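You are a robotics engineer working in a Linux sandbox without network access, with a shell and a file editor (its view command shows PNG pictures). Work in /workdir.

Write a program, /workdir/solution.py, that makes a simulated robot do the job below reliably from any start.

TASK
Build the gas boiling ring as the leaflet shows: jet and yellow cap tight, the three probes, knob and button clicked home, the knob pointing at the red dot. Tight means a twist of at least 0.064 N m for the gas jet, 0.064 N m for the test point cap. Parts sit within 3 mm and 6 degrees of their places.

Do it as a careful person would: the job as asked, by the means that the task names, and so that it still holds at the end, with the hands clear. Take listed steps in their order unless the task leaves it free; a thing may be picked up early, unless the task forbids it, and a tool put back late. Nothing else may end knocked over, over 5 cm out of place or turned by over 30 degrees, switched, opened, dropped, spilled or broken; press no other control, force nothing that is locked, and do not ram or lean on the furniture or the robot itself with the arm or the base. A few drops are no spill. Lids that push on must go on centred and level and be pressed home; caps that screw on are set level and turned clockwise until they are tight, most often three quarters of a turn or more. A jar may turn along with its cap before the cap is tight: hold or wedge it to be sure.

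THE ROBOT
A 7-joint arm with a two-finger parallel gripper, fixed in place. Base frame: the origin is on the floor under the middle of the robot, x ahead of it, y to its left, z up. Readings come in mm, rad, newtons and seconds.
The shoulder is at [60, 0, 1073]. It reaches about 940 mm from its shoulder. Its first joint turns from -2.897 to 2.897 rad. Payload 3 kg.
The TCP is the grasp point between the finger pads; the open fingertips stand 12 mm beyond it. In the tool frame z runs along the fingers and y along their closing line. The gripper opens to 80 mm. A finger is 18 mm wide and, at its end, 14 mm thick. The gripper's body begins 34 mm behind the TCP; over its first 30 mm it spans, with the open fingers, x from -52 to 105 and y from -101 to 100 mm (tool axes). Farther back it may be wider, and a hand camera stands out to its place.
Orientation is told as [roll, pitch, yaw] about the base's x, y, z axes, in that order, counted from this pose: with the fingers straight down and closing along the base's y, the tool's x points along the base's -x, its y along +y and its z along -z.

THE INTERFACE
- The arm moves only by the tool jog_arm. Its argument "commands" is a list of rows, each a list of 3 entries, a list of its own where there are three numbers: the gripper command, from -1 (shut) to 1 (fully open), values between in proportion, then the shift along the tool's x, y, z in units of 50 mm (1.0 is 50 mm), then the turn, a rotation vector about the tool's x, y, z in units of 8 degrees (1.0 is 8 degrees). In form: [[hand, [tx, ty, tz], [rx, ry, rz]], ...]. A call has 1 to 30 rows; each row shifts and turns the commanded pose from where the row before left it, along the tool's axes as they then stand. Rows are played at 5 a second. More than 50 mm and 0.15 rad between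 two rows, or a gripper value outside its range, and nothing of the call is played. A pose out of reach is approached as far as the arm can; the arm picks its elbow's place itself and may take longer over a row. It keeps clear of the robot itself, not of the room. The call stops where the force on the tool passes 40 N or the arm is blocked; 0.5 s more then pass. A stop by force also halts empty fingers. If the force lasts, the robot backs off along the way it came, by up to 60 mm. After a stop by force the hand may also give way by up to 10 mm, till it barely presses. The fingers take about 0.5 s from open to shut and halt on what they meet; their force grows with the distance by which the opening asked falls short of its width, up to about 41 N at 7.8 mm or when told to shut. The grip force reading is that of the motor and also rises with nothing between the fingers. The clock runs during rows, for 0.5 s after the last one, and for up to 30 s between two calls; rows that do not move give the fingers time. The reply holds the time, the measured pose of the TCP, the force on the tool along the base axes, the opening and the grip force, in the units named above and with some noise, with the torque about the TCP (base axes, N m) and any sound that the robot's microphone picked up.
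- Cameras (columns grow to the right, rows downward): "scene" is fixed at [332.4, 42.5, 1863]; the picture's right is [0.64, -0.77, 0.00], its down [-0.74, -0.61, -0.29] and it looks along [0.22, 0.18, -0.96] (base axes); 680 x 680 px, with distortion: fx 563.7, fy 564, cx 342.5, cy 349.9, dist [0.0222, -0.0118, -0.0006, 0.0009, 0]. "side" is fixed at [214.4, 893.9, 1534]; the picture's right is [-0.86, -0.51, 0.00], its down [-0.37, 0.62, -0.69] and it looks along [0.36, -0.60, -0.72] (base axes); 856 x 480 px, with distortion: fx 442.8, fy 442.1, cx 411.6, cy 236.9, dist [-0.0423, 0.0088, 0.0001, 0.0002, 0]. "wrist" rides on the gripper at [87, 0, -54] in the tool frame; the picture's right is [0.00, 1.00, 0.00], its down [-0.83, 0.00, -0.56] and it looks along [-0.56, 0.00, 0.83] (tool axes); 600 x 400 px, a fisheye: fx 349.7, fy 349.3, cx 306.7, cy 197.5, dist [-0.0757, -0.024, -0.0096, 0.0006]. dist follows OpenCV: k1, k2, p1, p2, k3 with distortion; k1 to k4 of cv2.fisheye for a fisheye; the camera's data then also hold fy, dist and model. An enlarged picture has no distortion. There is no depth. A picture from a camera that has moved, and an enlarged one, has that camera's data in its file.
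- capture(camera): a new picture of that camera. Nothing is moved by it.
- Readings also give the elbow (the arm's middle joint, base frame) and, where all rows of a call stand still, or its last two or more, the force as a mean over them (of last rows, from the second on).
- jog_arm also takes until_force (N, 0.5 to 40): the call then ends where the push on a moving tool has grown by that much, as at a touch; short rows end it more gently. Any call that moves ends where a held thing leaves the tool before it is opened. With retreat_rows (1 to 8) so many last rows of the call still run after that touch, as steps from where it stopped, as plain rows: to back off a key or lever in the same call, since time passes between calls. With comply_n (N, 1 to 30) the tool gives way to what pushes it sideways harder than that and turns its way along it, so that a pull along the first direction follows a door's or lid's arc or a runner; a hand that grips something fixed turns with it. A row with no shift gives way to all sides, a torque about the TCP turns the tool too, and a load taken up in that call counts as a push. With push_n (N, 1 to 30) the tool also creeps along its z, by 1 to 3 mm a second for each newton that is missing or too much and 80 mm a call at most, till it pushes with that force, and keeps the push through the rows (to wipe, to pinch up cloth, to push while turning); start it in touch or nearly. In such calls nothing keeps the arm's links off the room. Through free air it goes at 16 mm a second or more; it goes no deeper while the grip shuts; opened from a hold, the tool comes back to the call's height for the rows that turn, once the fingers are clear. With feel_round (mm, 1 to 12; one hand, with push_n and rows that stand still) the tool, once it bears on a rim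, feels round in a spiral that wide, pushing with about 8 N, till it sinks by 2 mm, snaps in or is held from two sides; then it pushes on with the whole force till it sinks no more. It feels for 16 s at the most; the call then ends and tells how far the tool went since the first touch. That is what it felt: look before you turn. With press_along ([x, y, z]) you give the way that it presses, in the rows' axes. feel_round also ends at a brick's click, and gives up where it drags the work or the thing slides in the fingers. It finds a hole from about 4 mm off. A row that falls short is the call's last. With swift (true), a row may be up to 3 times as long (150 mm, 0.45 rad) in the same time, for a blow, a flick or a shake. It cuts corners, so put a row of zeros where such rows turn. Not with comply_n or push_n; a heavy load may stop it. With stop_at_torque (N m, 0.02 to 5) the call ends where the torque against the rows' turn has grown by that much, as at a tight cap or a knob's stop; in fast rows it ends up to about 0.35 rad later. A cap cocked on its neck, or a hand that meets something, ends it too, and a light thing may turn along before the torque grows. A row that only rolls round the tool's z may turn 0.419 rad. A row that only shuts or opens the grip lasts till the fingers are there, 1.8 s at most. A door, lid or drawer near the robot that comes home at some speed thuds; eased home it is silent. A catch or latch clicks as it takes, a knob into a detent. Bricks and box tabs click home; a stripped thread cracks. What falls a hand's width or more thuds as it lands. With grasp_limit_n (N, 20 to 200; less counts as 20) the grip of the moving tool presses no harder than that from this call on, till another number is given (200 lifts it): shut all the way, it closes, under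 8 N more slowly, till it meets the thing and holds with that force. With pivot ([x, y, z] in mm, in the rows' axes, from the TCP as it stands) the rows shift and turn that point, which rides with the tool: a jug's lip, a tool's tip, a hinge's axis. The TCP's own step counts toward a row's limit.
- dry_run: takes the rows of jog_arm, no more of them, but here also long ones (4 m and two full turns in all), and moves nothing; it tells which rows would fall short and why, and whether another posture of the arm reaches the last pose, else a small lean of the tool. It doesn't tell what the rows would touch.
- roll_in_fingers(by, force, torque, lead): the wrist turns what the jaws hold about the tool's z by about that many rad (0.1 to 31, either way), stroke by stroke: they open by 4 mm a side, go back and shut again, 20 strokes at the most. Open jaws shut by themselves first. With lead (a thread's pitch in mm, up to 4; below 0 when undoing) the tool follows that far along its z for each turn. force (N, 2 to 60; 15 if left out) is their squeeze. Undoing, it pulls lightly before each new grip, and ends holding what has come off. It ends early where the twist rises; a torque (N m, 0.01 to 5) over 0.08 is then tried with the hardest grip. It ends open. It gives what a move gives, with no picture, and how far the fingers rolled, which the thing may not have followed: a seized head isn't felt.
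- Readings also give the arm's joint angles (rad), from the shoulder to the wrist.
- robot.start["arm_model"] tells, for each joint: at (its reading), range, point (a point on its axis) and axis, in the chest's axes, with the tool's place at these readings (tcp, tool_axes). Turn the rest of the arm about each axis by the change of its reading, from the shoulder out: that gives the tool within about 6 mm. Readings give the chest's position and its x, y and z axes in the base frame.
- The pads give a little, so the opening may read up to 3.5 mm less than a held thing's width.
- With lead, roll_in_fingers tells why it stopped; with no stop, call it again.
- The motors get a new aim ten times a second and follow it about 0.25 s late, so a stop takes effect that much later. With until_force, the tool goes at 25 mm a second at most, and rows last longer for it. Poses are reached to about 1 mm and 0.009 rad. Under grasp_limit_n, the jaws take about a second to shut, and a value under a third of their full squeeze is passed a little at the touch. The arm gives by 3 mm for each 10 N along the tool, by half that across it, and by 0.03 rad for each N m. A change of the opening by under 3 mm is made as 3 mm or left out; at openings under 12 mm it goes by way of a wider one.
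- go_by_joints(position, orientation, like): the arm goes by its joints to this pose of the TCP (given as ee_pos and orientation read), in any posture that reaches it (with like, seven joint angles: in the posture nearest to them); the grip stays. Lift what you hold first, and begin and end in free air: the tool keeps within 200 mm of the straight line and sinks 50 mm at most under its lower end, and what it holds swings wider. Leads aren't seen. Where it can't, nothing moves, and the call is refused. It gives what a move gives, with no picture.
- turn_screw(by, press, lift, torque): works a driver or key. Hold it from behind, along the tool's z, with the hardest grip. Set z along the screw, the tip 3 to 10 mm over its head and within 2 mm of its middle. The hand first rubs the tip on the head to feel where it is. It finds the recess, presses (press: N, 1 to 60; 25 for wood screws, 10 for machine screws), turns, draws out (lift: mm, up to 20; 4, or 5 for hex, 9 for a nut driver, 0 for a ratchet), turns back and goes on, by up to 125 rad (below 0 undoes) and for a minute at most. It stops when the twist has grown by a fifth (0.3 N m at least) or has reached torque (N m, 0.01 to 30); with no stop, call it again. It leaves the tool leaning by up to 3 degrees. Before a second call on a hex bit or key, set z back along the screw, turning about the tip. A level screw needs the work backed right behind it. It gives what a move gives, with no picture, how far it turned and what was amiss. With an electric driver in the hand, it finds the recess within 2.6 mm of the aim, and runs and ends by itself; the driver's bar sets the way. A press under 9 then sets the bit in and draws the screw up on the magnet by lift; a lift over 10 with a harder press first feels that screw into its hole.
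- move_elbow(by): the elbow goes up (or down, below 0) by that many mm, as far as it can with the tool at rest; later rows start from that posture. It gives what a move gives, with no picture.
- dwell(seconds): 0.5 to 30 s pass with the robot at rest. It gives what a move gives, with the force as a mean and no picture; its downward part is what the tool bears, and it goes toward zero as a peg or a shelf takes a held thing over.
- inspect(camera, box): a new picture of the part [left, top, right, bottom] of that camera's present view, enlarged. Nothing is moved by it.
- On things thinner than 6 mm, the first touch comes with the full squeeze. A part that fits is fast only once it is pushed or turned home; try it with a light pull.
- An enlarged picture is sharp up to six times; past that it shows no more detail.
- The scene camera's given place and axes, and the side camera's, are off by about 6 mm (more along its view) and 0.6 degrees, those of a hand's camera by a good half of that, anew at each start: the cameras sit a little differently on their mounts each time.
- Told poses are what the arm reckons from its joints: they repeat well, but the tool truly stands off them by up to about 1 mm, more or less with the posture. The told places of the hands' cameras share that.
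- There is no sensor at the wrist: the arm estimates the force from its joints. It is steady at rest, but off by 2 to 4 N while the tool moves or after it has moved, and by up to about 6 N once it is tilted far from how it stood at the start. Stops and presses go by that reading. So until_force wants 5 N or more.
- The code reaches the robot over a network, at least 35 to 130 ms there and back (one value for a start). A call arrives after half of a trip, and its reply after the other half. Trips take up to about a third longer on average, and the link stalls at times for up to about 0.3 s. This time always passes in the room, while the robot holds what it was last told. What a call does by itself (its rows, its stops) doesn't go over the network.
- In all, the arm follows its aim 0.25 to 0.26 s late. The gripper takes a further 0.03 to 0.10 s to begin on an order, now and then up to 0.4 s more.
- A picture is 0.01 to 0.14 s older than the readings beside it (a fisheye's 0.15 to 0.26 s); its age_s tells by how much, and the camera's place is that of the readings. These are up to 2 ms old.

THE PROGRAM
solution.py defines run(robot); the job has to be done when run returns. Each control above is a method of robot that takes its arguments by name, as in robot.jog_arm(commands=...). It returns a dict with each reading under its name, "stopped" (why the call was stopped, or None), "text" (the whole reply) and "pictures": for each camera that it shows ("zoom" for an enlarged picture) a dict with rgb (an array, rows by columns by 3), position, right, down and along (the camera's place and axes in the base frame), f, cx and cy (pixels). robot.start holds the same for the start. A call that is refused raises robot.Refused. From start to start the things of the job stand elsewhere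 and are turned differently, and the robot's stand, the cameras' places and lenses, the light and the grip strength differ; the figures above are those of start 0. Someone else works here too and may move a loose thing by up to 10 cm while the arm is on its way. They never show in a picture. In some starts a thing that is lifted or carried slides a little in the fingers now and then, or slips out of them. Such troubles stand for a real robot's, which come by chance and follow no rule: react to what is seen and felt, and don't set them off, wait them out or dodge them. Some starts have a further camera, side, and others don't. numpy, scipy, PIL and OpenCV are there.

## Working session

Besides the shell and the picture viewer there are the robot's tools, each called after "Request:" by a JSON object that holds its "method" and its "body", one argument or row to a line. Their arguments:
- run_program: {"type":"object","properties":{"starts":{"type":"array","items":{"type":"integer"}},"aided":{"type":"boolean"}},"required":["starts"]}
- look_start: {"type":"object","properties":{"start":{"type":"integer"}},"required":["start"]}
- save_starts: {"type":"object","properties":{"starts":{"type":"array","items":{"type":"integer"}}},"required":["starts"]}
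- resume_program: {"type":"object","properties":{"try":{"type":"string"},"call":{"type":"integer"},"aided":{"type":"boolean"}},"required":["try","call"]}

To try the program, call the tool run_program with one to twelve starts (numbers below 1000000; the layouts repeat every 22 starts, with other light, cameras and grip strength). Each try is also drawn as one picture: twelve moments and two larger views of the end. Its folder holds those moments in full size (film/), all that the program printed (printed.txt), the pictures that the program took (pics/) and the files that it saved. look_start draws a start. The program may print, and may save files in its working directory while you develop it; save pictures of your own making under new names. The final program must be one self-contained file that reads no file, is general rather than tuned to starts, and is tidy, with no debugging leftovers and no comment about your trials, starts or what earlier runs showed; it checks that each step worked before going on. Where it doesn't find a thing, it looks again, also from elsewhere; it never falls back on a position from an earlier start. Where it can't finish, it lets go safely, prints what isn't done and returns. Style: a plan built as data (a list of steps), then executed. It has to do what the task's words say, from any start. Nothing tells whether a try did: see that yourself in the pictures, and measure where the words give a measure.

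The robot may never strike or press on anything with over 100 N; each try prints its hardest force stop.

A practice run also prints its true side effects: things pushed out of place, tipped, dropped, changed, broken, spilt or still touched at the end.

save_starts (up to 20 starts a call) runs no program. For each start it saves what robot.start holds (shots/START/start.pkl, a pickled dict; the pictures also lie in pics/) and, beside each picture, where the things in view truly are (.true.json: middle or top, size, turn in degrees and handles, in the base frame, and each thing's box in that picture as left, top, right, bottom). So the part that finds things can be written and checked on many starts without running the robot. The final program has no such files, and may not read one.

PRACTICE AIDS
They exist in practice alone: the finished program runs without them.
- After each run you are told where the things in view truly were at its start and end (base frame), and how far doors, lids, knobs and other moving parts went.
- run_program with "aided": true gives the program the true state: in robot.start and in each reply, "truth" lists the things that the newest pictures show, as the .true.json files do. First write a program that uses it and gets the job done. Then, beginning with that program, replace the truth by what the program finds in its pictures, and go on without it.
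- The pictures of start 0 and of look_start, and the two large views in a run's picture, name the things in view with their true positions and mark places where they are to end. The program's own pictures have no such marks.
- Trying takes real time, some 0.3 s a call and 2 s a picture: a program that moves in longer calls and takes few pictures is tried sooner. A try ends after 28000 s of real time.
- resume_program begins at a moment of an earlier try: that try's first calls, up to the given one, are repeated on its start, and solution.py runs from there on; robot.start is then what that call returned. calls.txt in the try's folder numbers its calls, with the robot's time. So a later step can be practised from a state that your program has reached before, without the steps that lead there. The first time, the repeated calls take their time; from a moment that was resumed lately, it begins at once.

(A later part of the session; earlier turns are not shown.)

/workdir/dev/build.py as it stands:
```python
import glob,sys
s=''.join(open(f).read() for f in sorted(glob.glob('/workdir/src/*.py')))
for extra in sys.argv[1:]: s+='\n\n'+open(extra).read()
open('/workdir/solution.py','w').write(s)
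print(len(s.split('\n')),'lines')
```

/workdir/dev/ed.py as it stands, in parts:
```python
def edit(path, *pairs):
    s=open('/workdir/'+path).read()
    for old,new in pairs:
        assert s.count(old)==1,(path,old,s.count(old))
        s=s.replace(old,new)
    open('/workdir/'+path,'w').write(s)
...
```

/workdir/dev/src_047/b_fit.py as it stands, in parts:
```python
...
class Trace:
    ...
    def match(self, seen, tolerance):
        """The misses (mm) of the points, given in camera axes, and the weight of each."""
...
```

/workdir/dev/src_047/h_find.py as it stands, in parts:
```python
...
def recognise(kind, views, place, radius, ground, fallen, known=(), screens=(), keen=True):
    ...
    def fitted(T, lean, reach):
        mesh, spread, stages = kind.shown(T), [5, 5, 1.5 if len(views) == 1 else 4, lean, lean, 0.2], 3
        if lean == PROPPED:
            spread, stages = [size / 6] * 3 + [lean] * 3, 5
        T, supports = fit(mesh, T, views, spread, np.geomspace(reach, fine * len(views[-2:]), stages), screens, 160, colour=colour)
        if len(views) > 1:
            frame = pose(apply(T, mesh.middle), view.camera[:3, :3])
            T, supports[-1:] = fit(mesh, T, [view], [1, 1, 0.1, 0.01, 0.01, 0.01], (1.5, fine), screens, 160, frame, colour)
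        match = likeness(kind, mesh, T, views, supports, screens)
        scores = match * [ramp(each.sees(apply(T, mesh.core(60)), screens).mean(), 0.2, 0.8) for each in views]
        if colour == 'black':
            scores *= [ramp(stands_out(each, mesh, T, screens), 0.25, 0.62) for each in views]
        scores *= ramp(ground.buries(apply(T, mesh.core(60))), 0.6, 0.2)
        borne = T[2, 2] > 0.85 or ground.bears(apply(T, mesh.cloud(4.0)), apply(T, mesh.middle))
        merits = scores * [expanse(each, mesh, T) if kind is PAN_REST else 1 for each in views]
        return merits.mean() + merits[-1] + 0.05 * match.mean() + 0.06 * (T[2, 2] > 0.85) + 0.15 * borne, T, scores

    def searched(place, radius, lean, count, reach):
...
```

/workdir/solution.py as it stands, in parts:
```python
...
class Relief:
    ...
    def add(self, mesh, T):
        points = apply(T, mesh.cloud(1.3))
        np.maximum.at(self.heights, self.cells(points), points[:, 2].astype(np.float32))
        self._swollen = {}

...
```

```bash
cd /workdir; python - <<'E'
import sys; sys.path.insert(0,'dev')
from ed import *
edit('src/h_find.py',
("""        return merits.mean() + merits[-1] + 0.05 * match.mean() + 0.06 * (T[2, 2] > 0.85) + 0.15 * borne, T, scores
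""","""        odds = 0.06 * (T[2, 2] > 0.85) - 0.12 * (T[2, 2] < -0.9) + 0.15 * borne
        return merits.mean() + merits[-1] + 0.05 * match.mean() + odds, T, scores
"""))
E
cat src/a_geom.py; sed -n 1,60p src/b_fit.py; sed -n 1,32p src/d_arm.py; tail -8 src/i_bench.py
```

```text
"""Builds the gas boiling ring as its leaflet shows."""
import contextlib
import functools
import itertools
from dataclasses import dataclass

import cv2
import numpy as np
from scipy import ndimage
from scipy.spatial.transform import Rotation

# ---------------------------------------------------------------- poses (4 x 4, mm)

X, Y, Z = np.eye(3)


def unit(v):
    v = np.asarray(v, float)
    return v / (np.linalg.norm(v, axis=-1, keepdims=True) + 1e-12)


def pose(place=(0, 0, 0), turn=(0, 0, 0)):
    """A pose from a place and a rotation vector or matrix."""
    T = np.eye(4)
    turn = np.asarray(turn, float)
    T[:3, :3] = turn if turn.ndim == 2 else cv2.Rodrigues(turn)[0]
    T[:3, 3] = place
    return T


def spin(axis, angle):
    return pose(turn=np.asarray(axis, float) * angle)


def inverse(T):
    return pose(-T[:3, :3].T @ T[:3, 3], T[:3, :3].T)


def apply(T, points):
    """The points as placed by a pose, or by each of a stack of poses."""
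    place = T[:3, 3] if T.ndim == 2 else T[:, None, :3, 3]
    return np.asarray(points, float) @ np.swapaxes(T[..., :3, :3], -1, -2) + place


def shifted(T, by):
    return pose(by) @ T


def raised(T, by):
    return shifted(T, by * Z)


def apart(A, B):
    return float(np.linalg.norm(A[:3, 3] - B[:3, 3]))


def dot(a, b):
    return np.sum(a * b, axis=-1)


def ramp(value, low, high):
    """0 at low, 1 at high, in proportion between them."""
    return np.clip((value - low) / (high - low), 0, 1)


def circle(count):
    return 2 * np.pi * np.arange(count) / count


def rotvec(T):
    return Rotation.from_matrix(T[:3, :3]).as_rotvec()


def angle_between(a, b):
    return float(np.arccos(np.clip(unit(a) @ unit(b), -1, 1)))


def wrapped(angle, period=2 * np.pi):
    return (angle + period / 2) % period - period / 2


def heading(v):
    return float(np.arctan2(v[1], v[0]))


def level(angle):
    return np.array([np.cos(angle), np.sin(angle), 0.0])


def swing(a, b):
    """The shortest turn that takes direction a to direction b."""
    axis = np.cross(a, b)
    if np.linalg.norm(axis) < 1e-9:
        axis = np.cross(a, X if abs(unit(a)[0]) < 0.9 else Y)
    return spin(unit(axis), angle_between(a, b))


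# ---------------------------------------------------------------- solids and their visible edges

def lathe(profile, sides=32, at=None):
    """A solid of revolution from (radius, height) corners that run anticlockwise."""
    angles = circle(sides)
    corners, rings = [], []
    for r, z in profile:
        count = sides if r > 0 else 1
        rings.append([len(corners) + i % count for i in range(sides)])
        corners += [(r * np.cos(a), r * np.sin(a), z) for a in angles[:count]]
    faces = []
    for low, high in zip(rings, rings[1:] + rings[:1]):
        for i in range(sides):
            j = (i + 1) % sides
            face = list(dict.fromkeys([low[i], low[j], high[j], high[i]]))
            if len(face) > 2:
                faces.append(face)
    return apply(np.eye(4) if at is None else at, corners), faces


def peg(radius, low, high, bevel=0.0, sides=32, at=None):
    top = [(radius, high - bevel), (radius - bevel, high)] if bevel else [(radius, high)]
    return lathe([(0, low), (radius, low), *top, (0, high)], sides, at)


def prism(outline, low, high, at=None, top=None):
    """A convex anticlockwise outline drawn out along z, to another at the top if one is given."""
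    n = len(outline)
    corners = [(x, y, low) for x, y in outline] + [(x, y, high) for x, y in top or outline]
    faces = [list(range(n))[::-1], list(range(n, 2 * n))]
    faces += [[i, (i + 1) % n, n + (i + 1) % n, n + i] for i in range(n)]
    return apply(np.eye(4) if at is None else at, corners), faces


def oblong(xs, ys):
    return [(xs[0], ys[0]), (xs[1], ys[0]), (xs[1], ys[1]), (xs[0], ys[1])]


def block(xs, ys, zs, at=None):
    return prism(oblong(xs, ys), *zs, at)


class Mesh:
    """Closed solids, with the edges that a camera can see of them."""

    def __init__(self, *solids):
        triangles, normals, edges, first = [], [], {}, 0
        for corners, faces in solids:
            for face in faces:
                a, b, c = corners[face[:3]]
                normals.append(unit(np.cross(b - a, c - a)))
                face = [first + i for i in face]
                triangles += [(face[0], i, j, len(normals) - 1) for i, j in zip(face[1:], face[2:])]
                for i, j in zip(face, face[1:] + face[:1]):
                    edges.setdefault((min(i, j), max(i, j)), []).append(len(normals) - 1)
            first += len(corners)
        self.corners = np.vstack([corners for corners, _ in solids])
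        normals, triangles = np.array(normals), np.array(triangles)
        self.triangles, self.facing = triangles[:, :3], normals[triangles[:, 3]]
        sides = normals[np.array(list(edges.values()))]
        bend = np.sum(sides[:, 0] * sides[:, 1], axis=1)
        bent = bend < 0.9999
        self.edges, self.sides, self.sharp = np.array(list(edges))[bent], sides[bent], bend[bent] < 0.87
        low, high = self.corners.min(axis=0), self.corners.max(axis=0)
        self.middle, self.size = (low + high) / 2, float(np.max(high - low))

    @functools.cache
    def skin(self, spacing):
        """Points strewn evenly over the faces, and the faces' normals there."""
        a, b, c = np.swapaxes(self.corners[self.triangles], 0, 1)
        ends = np.cumsum(np.linalg.norm(np.cross(b - a, c - a), axis=1) / 2)
        which = np.searchsorted(ends, np.arange(0, ends[-1], spacing ** 2))
        u, v = (np.arange(len(which))[:, None] * [0.7548777, 0.5698403] % 1).T[:, :, None]
        u, v = np.where(u + v > 1, 1 - u, u), np.where(u + v > 1, 1 - v, v)
        return a[which] + u * (b - a)[which] + v * (c - a)[which], self.facing[which]

    @functools.cache
    def core(self, count):
        """So many points just under the faces."""
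        points, normals = self.skin(self.size / 40)
        return (points - normals)[np.linspace(0, len(points) - 1, count).astype(int)]

    @functools.cache
    def cloud(self, spacing):
        """Points on the faces and all along the edges."""
        a, b = self.corners[self.edges[:, 0]], self.corners[self.edges[:, 1]]
        counts = np.ceil(np.linalg.norm(b - a, axis=1) / spacing).astype(int)
        along = [np.linspace(p, q, n + 1)[1:-1] for p, q, n in zip(a, b, counts)]
        return np.vstack([self.corners, self.skin(spacing)[0], *along])

    def hides(self, eye, points):
        """Which of the points lie behind the solids, seen from the eye."""
        corners = self.corners[self.triangles] - eye
        front = np.sum(corners[:, 0] * self.facing, axis=1) < -1e-6
        corners, facing, rays = corners[front], self.facing[front], points - eye
        hidden = np.zeros(len(points), bool)
        if not len(points) or not len(corners):
            return hidden
        walls = np.cross(corners, np.roll(corners, -1, axis=1)).astype(np.float32)
        i, j = np.nonzero((rays.astype(np.float32) @ walls[:, 0].T <= 0)
                          & (rays.astype(np.float32) @ walls[:, 1].T <= 0))
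        keep = np.sum(rays[i] * walls[j, 2], axis=1) <= 0
        i, j = i[keep], j[keep]
        share = np.sum(corners[j, 0] * facing[j], axis=1) / (np.sum(rays[i] * facing[j], axis=1) - 1e-12)
        hidden[i[(share > 0) & ((1 - share) * np.linalg.norm(rays[i], axis=1) > 0.4)]] = True
        return hidden

    def outline(self, eye, spacing):
        """Points on the visible edges: the edge's two corners, the share along it, and if it is a rim."""
        a, b = self.corners[self.edges[:, 0]], self.corners[self.edges[:, 1]]
        front = np.einsum('eij,ej->ei', self.sides, eye - a) > 0
        rim = front[:, 0] != front[:, 1]
        shown = np.nonzero(rim | (self.sharp & front.any(axis=1)))[0]
        lengths = np.linalg.norm(np.cross(b - a, unit(eye - a))[shown], axis=1)
        ends = np.cumsum(lengths)
        marks = np.arange(spacing / 2, ends[-1], spacing)
        which = np.searchsorted(ends, marks)
        share = 1 - (ends[which] - marks) / lengths[which]
        which = shown[which]
        seen = ~self.hides(eye, a[which] + share[:, None] * (b - a)[which])
        return self.edges[which[seen]], share[seen], rim[which[seen]]

    def along(self, edges, share):
        a, b = self.corners[edges[:, 0]], self.corners[edges[:, 1]]
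        return a + share[:, None] * (b - a), unit(b - a)


# ---------------------------------------------------------------- pictures and edge fitting

VIVID = ('red', 'yellow', 'brass', 'copper', 'blue', 'white')


class View:
    """An undistorted picture with the camera's told pose, and the colour cast of its light."""

    def __init__(self, picture, mount=None, cast=(0, 0), tool=None, opening=None):
        self.rgb = np.ascontiguousarray(picture['rgb'])
        self.f, self.middle = picture['f'], np.array([picture['cx'], picture['cy']])
        axes = np.array([picture['right'], picture['down'], picture['along']], float).T
        self.told = pose(picture['position'], Rotation.from_matrix(axes).as_matrix())
        self.camera = self.told if mount is None else self.told @ mount
        self.cast, self.tool, self.opening = cast, tool, opening
        self.size = np.array(self.rgb.shape[1::-1])
        self.known, self.kept = [], {}

    @property
    def eye(self):
        return self.camera[:3, 3]

    def flatten(self, points):
        return points[..., :2] / np.maximum(points[..., 2:], 1e-3) * self.f + self.middle

    def project(self, points):
        return self.flatten(apply(inverse(self.camera), points))

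    def rays(self, pixels):
        flat = (np.asarray(pixels, float) - self.middle) / self.f
        return unit(np.concatenate([flat, np.ones_like(flat[..., :1])], axis=-1)) @ self.camera[:3, :3].T

    def on_plane(self, pixels, height):
        rays = self.rays(pixels)
        return self.eye + rays * (height - self.eye[2]) / np.minimum(rays[..., 2:], -1e-3)

    def scale(self, point):
        """Pixels to a mm at that point."""
        return self.f / max(apply(inverse(self.camera), point)[2], 1.0)

    def inside(self, pixels, margin=0.0):
        return np.all((pixels >= margin) & (pixels <= self.size - 1 - margin), axis=-1)

    def sees(self, points, screens):
        """Which of the points are hidden by none of the screens, each a mesh with its pose."""
        seen = np.ones(len(points), bool)
        for mesh, T in screens:
            seen[seen] = ~mesh.hides(apply(inverse(T), self.eye), apply(inverse(T), points[seen]))
        return seen

    def cover(self, mesh, T, margin=3):
        """The pixels that the solids cover, and so many more round them."""
        mask = np.zeros(self.rgb.shape[:2], np.uint8)
        for triangle in np.rint(self.project(apply(T, mesh.corners))).clip(-9999, 9999).astype(np.int32)[mesh.triangles]:
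            cv2.fillConvexPoly(mask, triangle, 1)
        return cv2.dilate(mask, np.ones((2 * margin + 1, 2 * margin + 1), np.uint8)) > 0

    def smooth(self, sigma, colour=None):


# ---------------------------------------------------------------- the arm

DOWN = pose(turn=np.diag([-1.0, 1.0, -1.0]))
UPPER_ARM, FOREARM, WRIST_ASIDE, WRIST_ALONG = 326.6, 392.8, 88.0, 207.0
ROW_MM, ROW_RAD = 50.0, np.radians(8)
EASY_JOINTS = [-0.3, 0.0, 2.4, 0.0, 1.0, 0.0]


class Hitch(Exception):
    """Something did not go as planned; the step may be tried again."""


class Posture:
    """How the arm stands, elbow up, for each of a stack of tool poses."""

    def __init__(self, shoulder, tools):
        x, y, z, place = np.moveaxis(tools[:, :3], -1, 0)
        hub = place - WRIST_ALONG * z - shoulder
        hinge = np.cross(Z, unit(hub * [1, 1, 0]))
        for _ in range(12):
            aside = unit(np.cross(z, hinge))
            wrist = hub - WRIST_ASIDE * aside
            span, out = np.linalg.norm(wrist, axis=1), unit(wrist * [1, 1, 0])
            bend = np.arccos(np.clip((span ** 2 + FOREARM ** 2 - UPPER_ARM ** 2) / (2 * span * FOREARM), -1, 1))
            slope = (np.arcsin(wrist[:, 2] / span) - bend - 0.212)[:, None]
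            fore, side = out * np.cos(slope) + Z * np.sin(slope), np.cross(Z, out)
            square = np.cross(fore, z)
            hinge = unit(0.15 * hinge + square * np.where(dot(square, side) < 0, -1, 1)[:, None])
        self.azimuth = np.arctan2(out[:, 1], out[:, 0])
        self.roll = wrapped(np.arctan2(dot(y, aside), -dot(x, aside)) + 0.785) - 0.785
                picked.append(place)
        return picked

    def place(self, right, away):
        """A point of the bench's top, counted from the base's middle as the robot sees it."""
        middle = apply(self.base, (0, -24, -PLATE))
        back = self.base[:3, 1] * np.sign(self.base[:3, 1] @ middle)
        return middle + right * np.cross(back, Z) + away * back
```

```bash
cd /workdir; python dev/build.py; python - <<'E'
import ast,re,collections
src=open('solution.py').read(); tree=ast.parse(src)
names=collections.Counter(re.findall(r'[A-Za-z_][A-Za-z_0-9]*',re.sub(r'""".*?"""','',src,flags=re.S)))
defs=set()
for n in ast.walk(tree):
    if isinstance(n,(ast.FunctionDef,ast.ClassDef)): defs.add(n.name)
    if isinstance(n,ast.Name) and isinstance(n.ctx,ast.Store): defs.add(n.id)
    if isinstance(n,ast.Attribute) and isinstance(n.ctx,ast.Store): defs.add(n.attr)
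    if isinstance(n,ast.alias): defs.add((n.asname or n.name).split('.')[0])
    if isinstance(n,ast.arg): defs.add(n.arg)
print([d for d in defs if names[d]<2])
# unused locals / args
for f in ast.walk(tree):
    if isinstance(f,ast.FunctionDef):
        st={n.id for n in ast.walk(f) if isinstance(n,ast.Name) and isinstance(n.ctx,ast.Store)}|{a.arg for a in f.args.args}
        ld={n.id for n in ast.walk(f) if isinstance(n,ast.Name) and isinstance(n.ctx,ast.Load)}
        u=st-ld-{'_','self'}
        if u: print(f.name,u)
L=[len(l) for l in src.splitlines()]
print(len(L),[(k,sum(l>k for l in L)) for k in (100,120,125,130,135,140)])
E
```

```text
2343 lines
['run', '__post_init__']
lay {'step'}
2342 [(100, 263), (120, 60), (125, 30), (130, 11), (135, 4), (140, 1)]
```

```bash
cd /workdir; awk 'length>120 {print FILENAME":"FNR": "$0}' src/*.py; python -c "import black" 2>&1; python -c "import pyflakes" 2>&1
```

```text
src/b_fit.py:56:         for triangle in np.rint(self.project(apply(T, mesh.corners))).clip(-9999, 9999).astype(np.int32)[mesh.triangles]:
src/e_relief.py:17:         other.heights = np.where(self.soft & firm, np.minimum(self.heights, self.floor + CLOTH_CORE), self.heights).astype(np.float32)
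src/f_eyes.py:18:         pixel = project(seen.reshape(1, 1, 3), np.zeros(3), np.zeros(3), matrix, np.array(lens.get('dist', [0] * 4), float))[0]
src/f_eyes.py:35:         stretch, yaws, pitches = np.array(list(itertools.product((0.8, 1, 1.3, 1.7), circle(12), (1.1, 0.8, 0.5, 0.25, 0, -0.3)))).T
src/g_parts.py:6:                     for lean in np.radians([0, -15, 15, -25, 25, -35, 35, -45, 45]) for cant in (0, -0.25, 0.25, -0.48, 0.48)])
src/g_parts.py:11:     """The tool's pose in a part's frame, the part's width there, how poor a hold it is, and how much wider the jaws open.
src/g_parts.py:45:             poor = cost + 6 / touch + (lean / 30) ** 2 + 0.02 * abs(lean) + 0.15 * abs(offset) + 0.08 * abs(height - best)
src/g_parts.py:60:     ats[:, :3, :3] = Rotation.from_rotvec(unit(np.cross(closing, lines)) * skews[:, None]).as_matrix() @ turns[:, :3, :3]
src/g_parts.py:62:         tools[:, :3, 3] = point + closing * (low + high)[:, None] / 2 - np.einsum('nij,nj->ni', tools[:, :3, :3], within)
src/g_parts.py:179: JET = Kind('gas jet', 'brass', Mesh(lathe([(0, 10), (4.3, 10), (4.3, 1), (5.3, 0), (8.5, 0), (8.5, 16), (4, 20), (0, 20)], 6)),
src/g_parts.py:184: SPILL_RING = Kind('spill ring', 'black', Mesh(lathe([(60.8, 0), (86.7, 0), (86.7, 17.6), (82, 17.6), (82, 2.8), (64.75, 2.8),
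src/g_parts.py:190: FLAME_RING = Kind('flame ring', 'brass', Mesh(lathe([(16, 0), (21, 0), (21, 7), (29, 7), (29, 19), (17, 19), (16, 18)])),
src/g_parts.py:192: BURNER_CAP = Kind('burner cap', 'black', Mesh(lathe([(0, 0), (15, 0), (15, 5.7), (29, 5.7), (29, 13.2), (18, 15.5), (0, 16)])),
src/h_find.py:17:     """How surely each pixel shows that paint (0 to 1); the robot's own fingers show none, nor do parts that are known."""
src/h_find.py:70:         traces = [Trace(view, mesh, placed(values), reach, count, [*screens, *hand_screens(view)], colour) for view in views]
src/h_find.py:72:     return placed(values), np.array([trace.support(points, reaches[-1] / 2) for trace, points in zip(traces, seen(values))])
src/h_find.py:92:     """Slides the shape in each pose over the level; gives (score, pose) at the best place of each, the highest first."""
src/h_find.py:113:             scores *= painted * (1 - swept(paint(view, colour), apply(to_camera, halo(view, mesh, T))).mean(axis=1)) ** 2
src/h_find.py:131:     if 0.2 < abs(turn[2, 2]) < 0.99 and height < ground.floor + 2 * MAT and not ground.is_flat(place, kind.mesh.size / 2 + 6):
src/h_find.py:147:             prone = [turn for turn in turns if turn[2, 2] < 0.9 and kind.holder and ground.under(place, 30) < ground.floor + 1]
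src/h_find.py:169:     sides = [tuple(np.clip(np.rint(trace.pixels + way * (1 + 1.3 * trace.scale) * trace.normals), 0, view.size - 1).astype(int).T[::-1])
src/h_find.py:174:         shares += list((edge * contrast * paint(view, 'black')[within])[trace.rim & covered[within] & ~covered[without]])
src/h_find.py:181:     return max((T, T @ spin(Z, np.pi)), key=lambda T: sum(view.sample(view.project(apply(T, line))).sum() for view in views))
src/h_find.py:196:         T, supports = fit(mesh, T, views, spread, np.geomspace(reach, fine * len(views[-2:]), stages), screens, 160, colour=colour)
src/h_find.py:199:             T, supports[-1:] = fit(mesh, T, [view], [1, 1, 0.1, 0.01, 0.01, 0.01], (1.5, fine), screens, 160, frame, colour)
src/h_find.py:226:     best = max([*(fitted(T, 0.1, 3) for T in known), *searched(place, radius, 0.015 if flat else 0.12, 2 + 2 * keen, 2)],
src/h_find.py:234:         others = sorted(searched(place, radius, PROPPED, 20 if kind.order == 1 else 8, wide), key=lambda entry: -entry[0])
src/h_find.py:239:             others = sorted((fitted(lifted(T, rise), PROPPED, wide) for _, T, _ in others[:3] for rise in MAT * np.arange(1, 5)),
src/i_bench.py:103:         yield cv2.warpPerspective(mask, warp, (Relief.COUNT, Relief.COUNT), flags=cv2.INTER_LINEAR | cv2.WARP_INVERSE_MAP)
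src/i_bench.py:110:     return [line for line in cv2.findContours(mask, cv2.RETR_EXTERNAL, cv2.CHAIN_APPROX_NONE)[0] if cv2.contourArea(line) > least]
src/i_bench.py:129:         votes = [ndimage.gaussian_filter1d(np.bincount(np.rint(reach[reach > 0.7 * reach.max()]).astype(int)) * 1.0, 0.8, mode='constant')
src/i_bench.py:139:     green, bench = (sum(from_above(views, [paint(view, name) for view in views], floor + MAT)) for name in ('green', 'bench'))
src/i_bench.py:153:     ring = middle * [1, 1, 0] + ground.support(middle) * Z + np.array([level(a) for a in circle(24)]) * (kind.mesh.size * 0.55 + 9)
src/i_bench.py:178:                     np.linalg.norm((place - part.middle)[:2]) < part.kind.mesh.size / 2 and part.kind.paint == kind.paint
src/i_bench.py:243:         """Takes the mats and the cloth round a part to end sooner by that width; the fingers will feel if they don't."""
src/i_bench.py:270:         for place in places[np.argsort(crowding + np.abs(np.linalg.norm((places - shoulder)[:, :2], axis=1) - 540) / 100)]:
src/j_hand.py:44:     """Ways to turn a part that is let go tilted: so that it drops onto its foot or its side, or else as the grip lifts it."""
src/j_hand.py:153:         """Pushes the part to where there is more room for the hand, if there is a way to; shuns that push from then on."""
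src/j_hand.py:155:         nudges = sorted(self.plan_nudges(part), key=lambda nudge: nudge[0] + sum(3 * alike(nudge[1], other) for other in shunned))
src/j_hand.py:220:             return (self.costs(relief, tools, batch[0].width, batch[0].width + 9) + 2 * grazing).min(axis=1, initial=np.inf)
src/j_hand.py:236:         """The pushes with shut fingers after which the part can be taken: cost, first tool pose, stroke, part's shift."""
src/j_hand.py:252:             costs = np.where(met.argmax(axis=0) > 0, self.costs(relief, starts, 0, 1) + 0.1 * met.argmax(axis=0), np.inf)
src/j_hand.py:277:         for lie, lift, place in itertools.product(lies_for(part, best_grip(batches, here, lambda batch: 0)), (0, 8), places[:4]):
src/j_hand.py:278:             poses = raised(np.array([resting(kind, turn @ pose(turn=lie[:3, :3]), place, relief) for turn in TURNS[::2]]), lift)
src/k_scout.py:61:         parts = find_parts(views, bench.ground, bench.blocks(90 if fallen else 30), wanted, bench.loose + bench.built(), fallen)
src/k_scout.py:101:         """A close picture of the part from another side than the given ones, or None where it is not near its noted place.
src/k_scout.py:137:         screens = bench.screens(bench.base[:3, 3]) + ([(self.hand.held.kind.mesh, self.hand.carried)] if self.hand.held else [])
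src/k_scout.py:140:             T, support = max((T, support), fit(BASE, start, [view], [15, 15, 0.4, 1e-3, 1e-3, 0.05], np.geomspace(16, 0.7, 8), screens, 600),
src/k_scout.py:164:                 T, support = fit(kind.mesh, start, [view], spread, (3, 1.8, 1, 0.6), frame=frame, colour=kind.colour(start[2, 3]))
src/k_scout.py:165:                 yield likeness(kind, kind.mesh, T, [view], support)[0] - 0.005 * min(abs(sink), 12) - 0.1 * abs(angle), T
src/k_scout.py:169:             turns, spread = (0, -0.07, 0.07, -0.14, 0.14)[:5 if wide else 1], [0.25, 0.7, 2.5, 0.08 if wide else 0.02, 0.1, 0.1]
src/k_scout.py:212:             views.append(self.look(apply(self.bench.base @ step.seat, kind.mesh.middle), 190, 60 + 0.4 * kind.mesh.size, 0.7, views))
src/l_job.py:154:         seats = [(step.seat @ spin(Z, angle), step.mouth) for step in self.left() if step.kind is kind for angle in circle(4)[1:]]
src/l_job.py:158:                 if kind is PAN_REST and all(apart(other.pose, bench.base @ seat) > 30 for other in bench.loose if other is not part)]
src/l_job.py:175:         fitted = {Part(step.kind, bench.base @ at, 1.0): step for step, at in bench.fitted.items() if step.kind is PAN_REST}
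src/l_job.py:211:                 part, view = self.scout.locate(in_way.kind, functools.partial(min, key=lambda part: apart(part.pose, in_way.pose)))
src/l_job.py:215:             due = not in_way or step.kind.holder and part.kind.holder is step.kind.holder and part.pose[2, 3] < self.bench.base[2, 3] - 20
src/l_job.py:274:         return min((part for part in self.bench.loose if part.kind is step.kind), key=lambda part: apart(part.pose, seat))
src/l_job.py:329:         """Looks and tells whether the parts that lie on the base, and have none on them, are all still in their places."""
src/l_job.py:333:             if step in bench.fitted and step.fix == 'lay' and not any(self.seated(step).overlaps(part, 0.6) for part in above):
Traceback (most recent call last):
  File "<string>", line 1, in <module>
    import black
ModuleNotFoundError: No module named 'black'
Traceback (most recent call last):
  File "<string>", line 1, in <module>
    import pyflakes
ModuleNotFoundError: No module named 'pyflakes'
```

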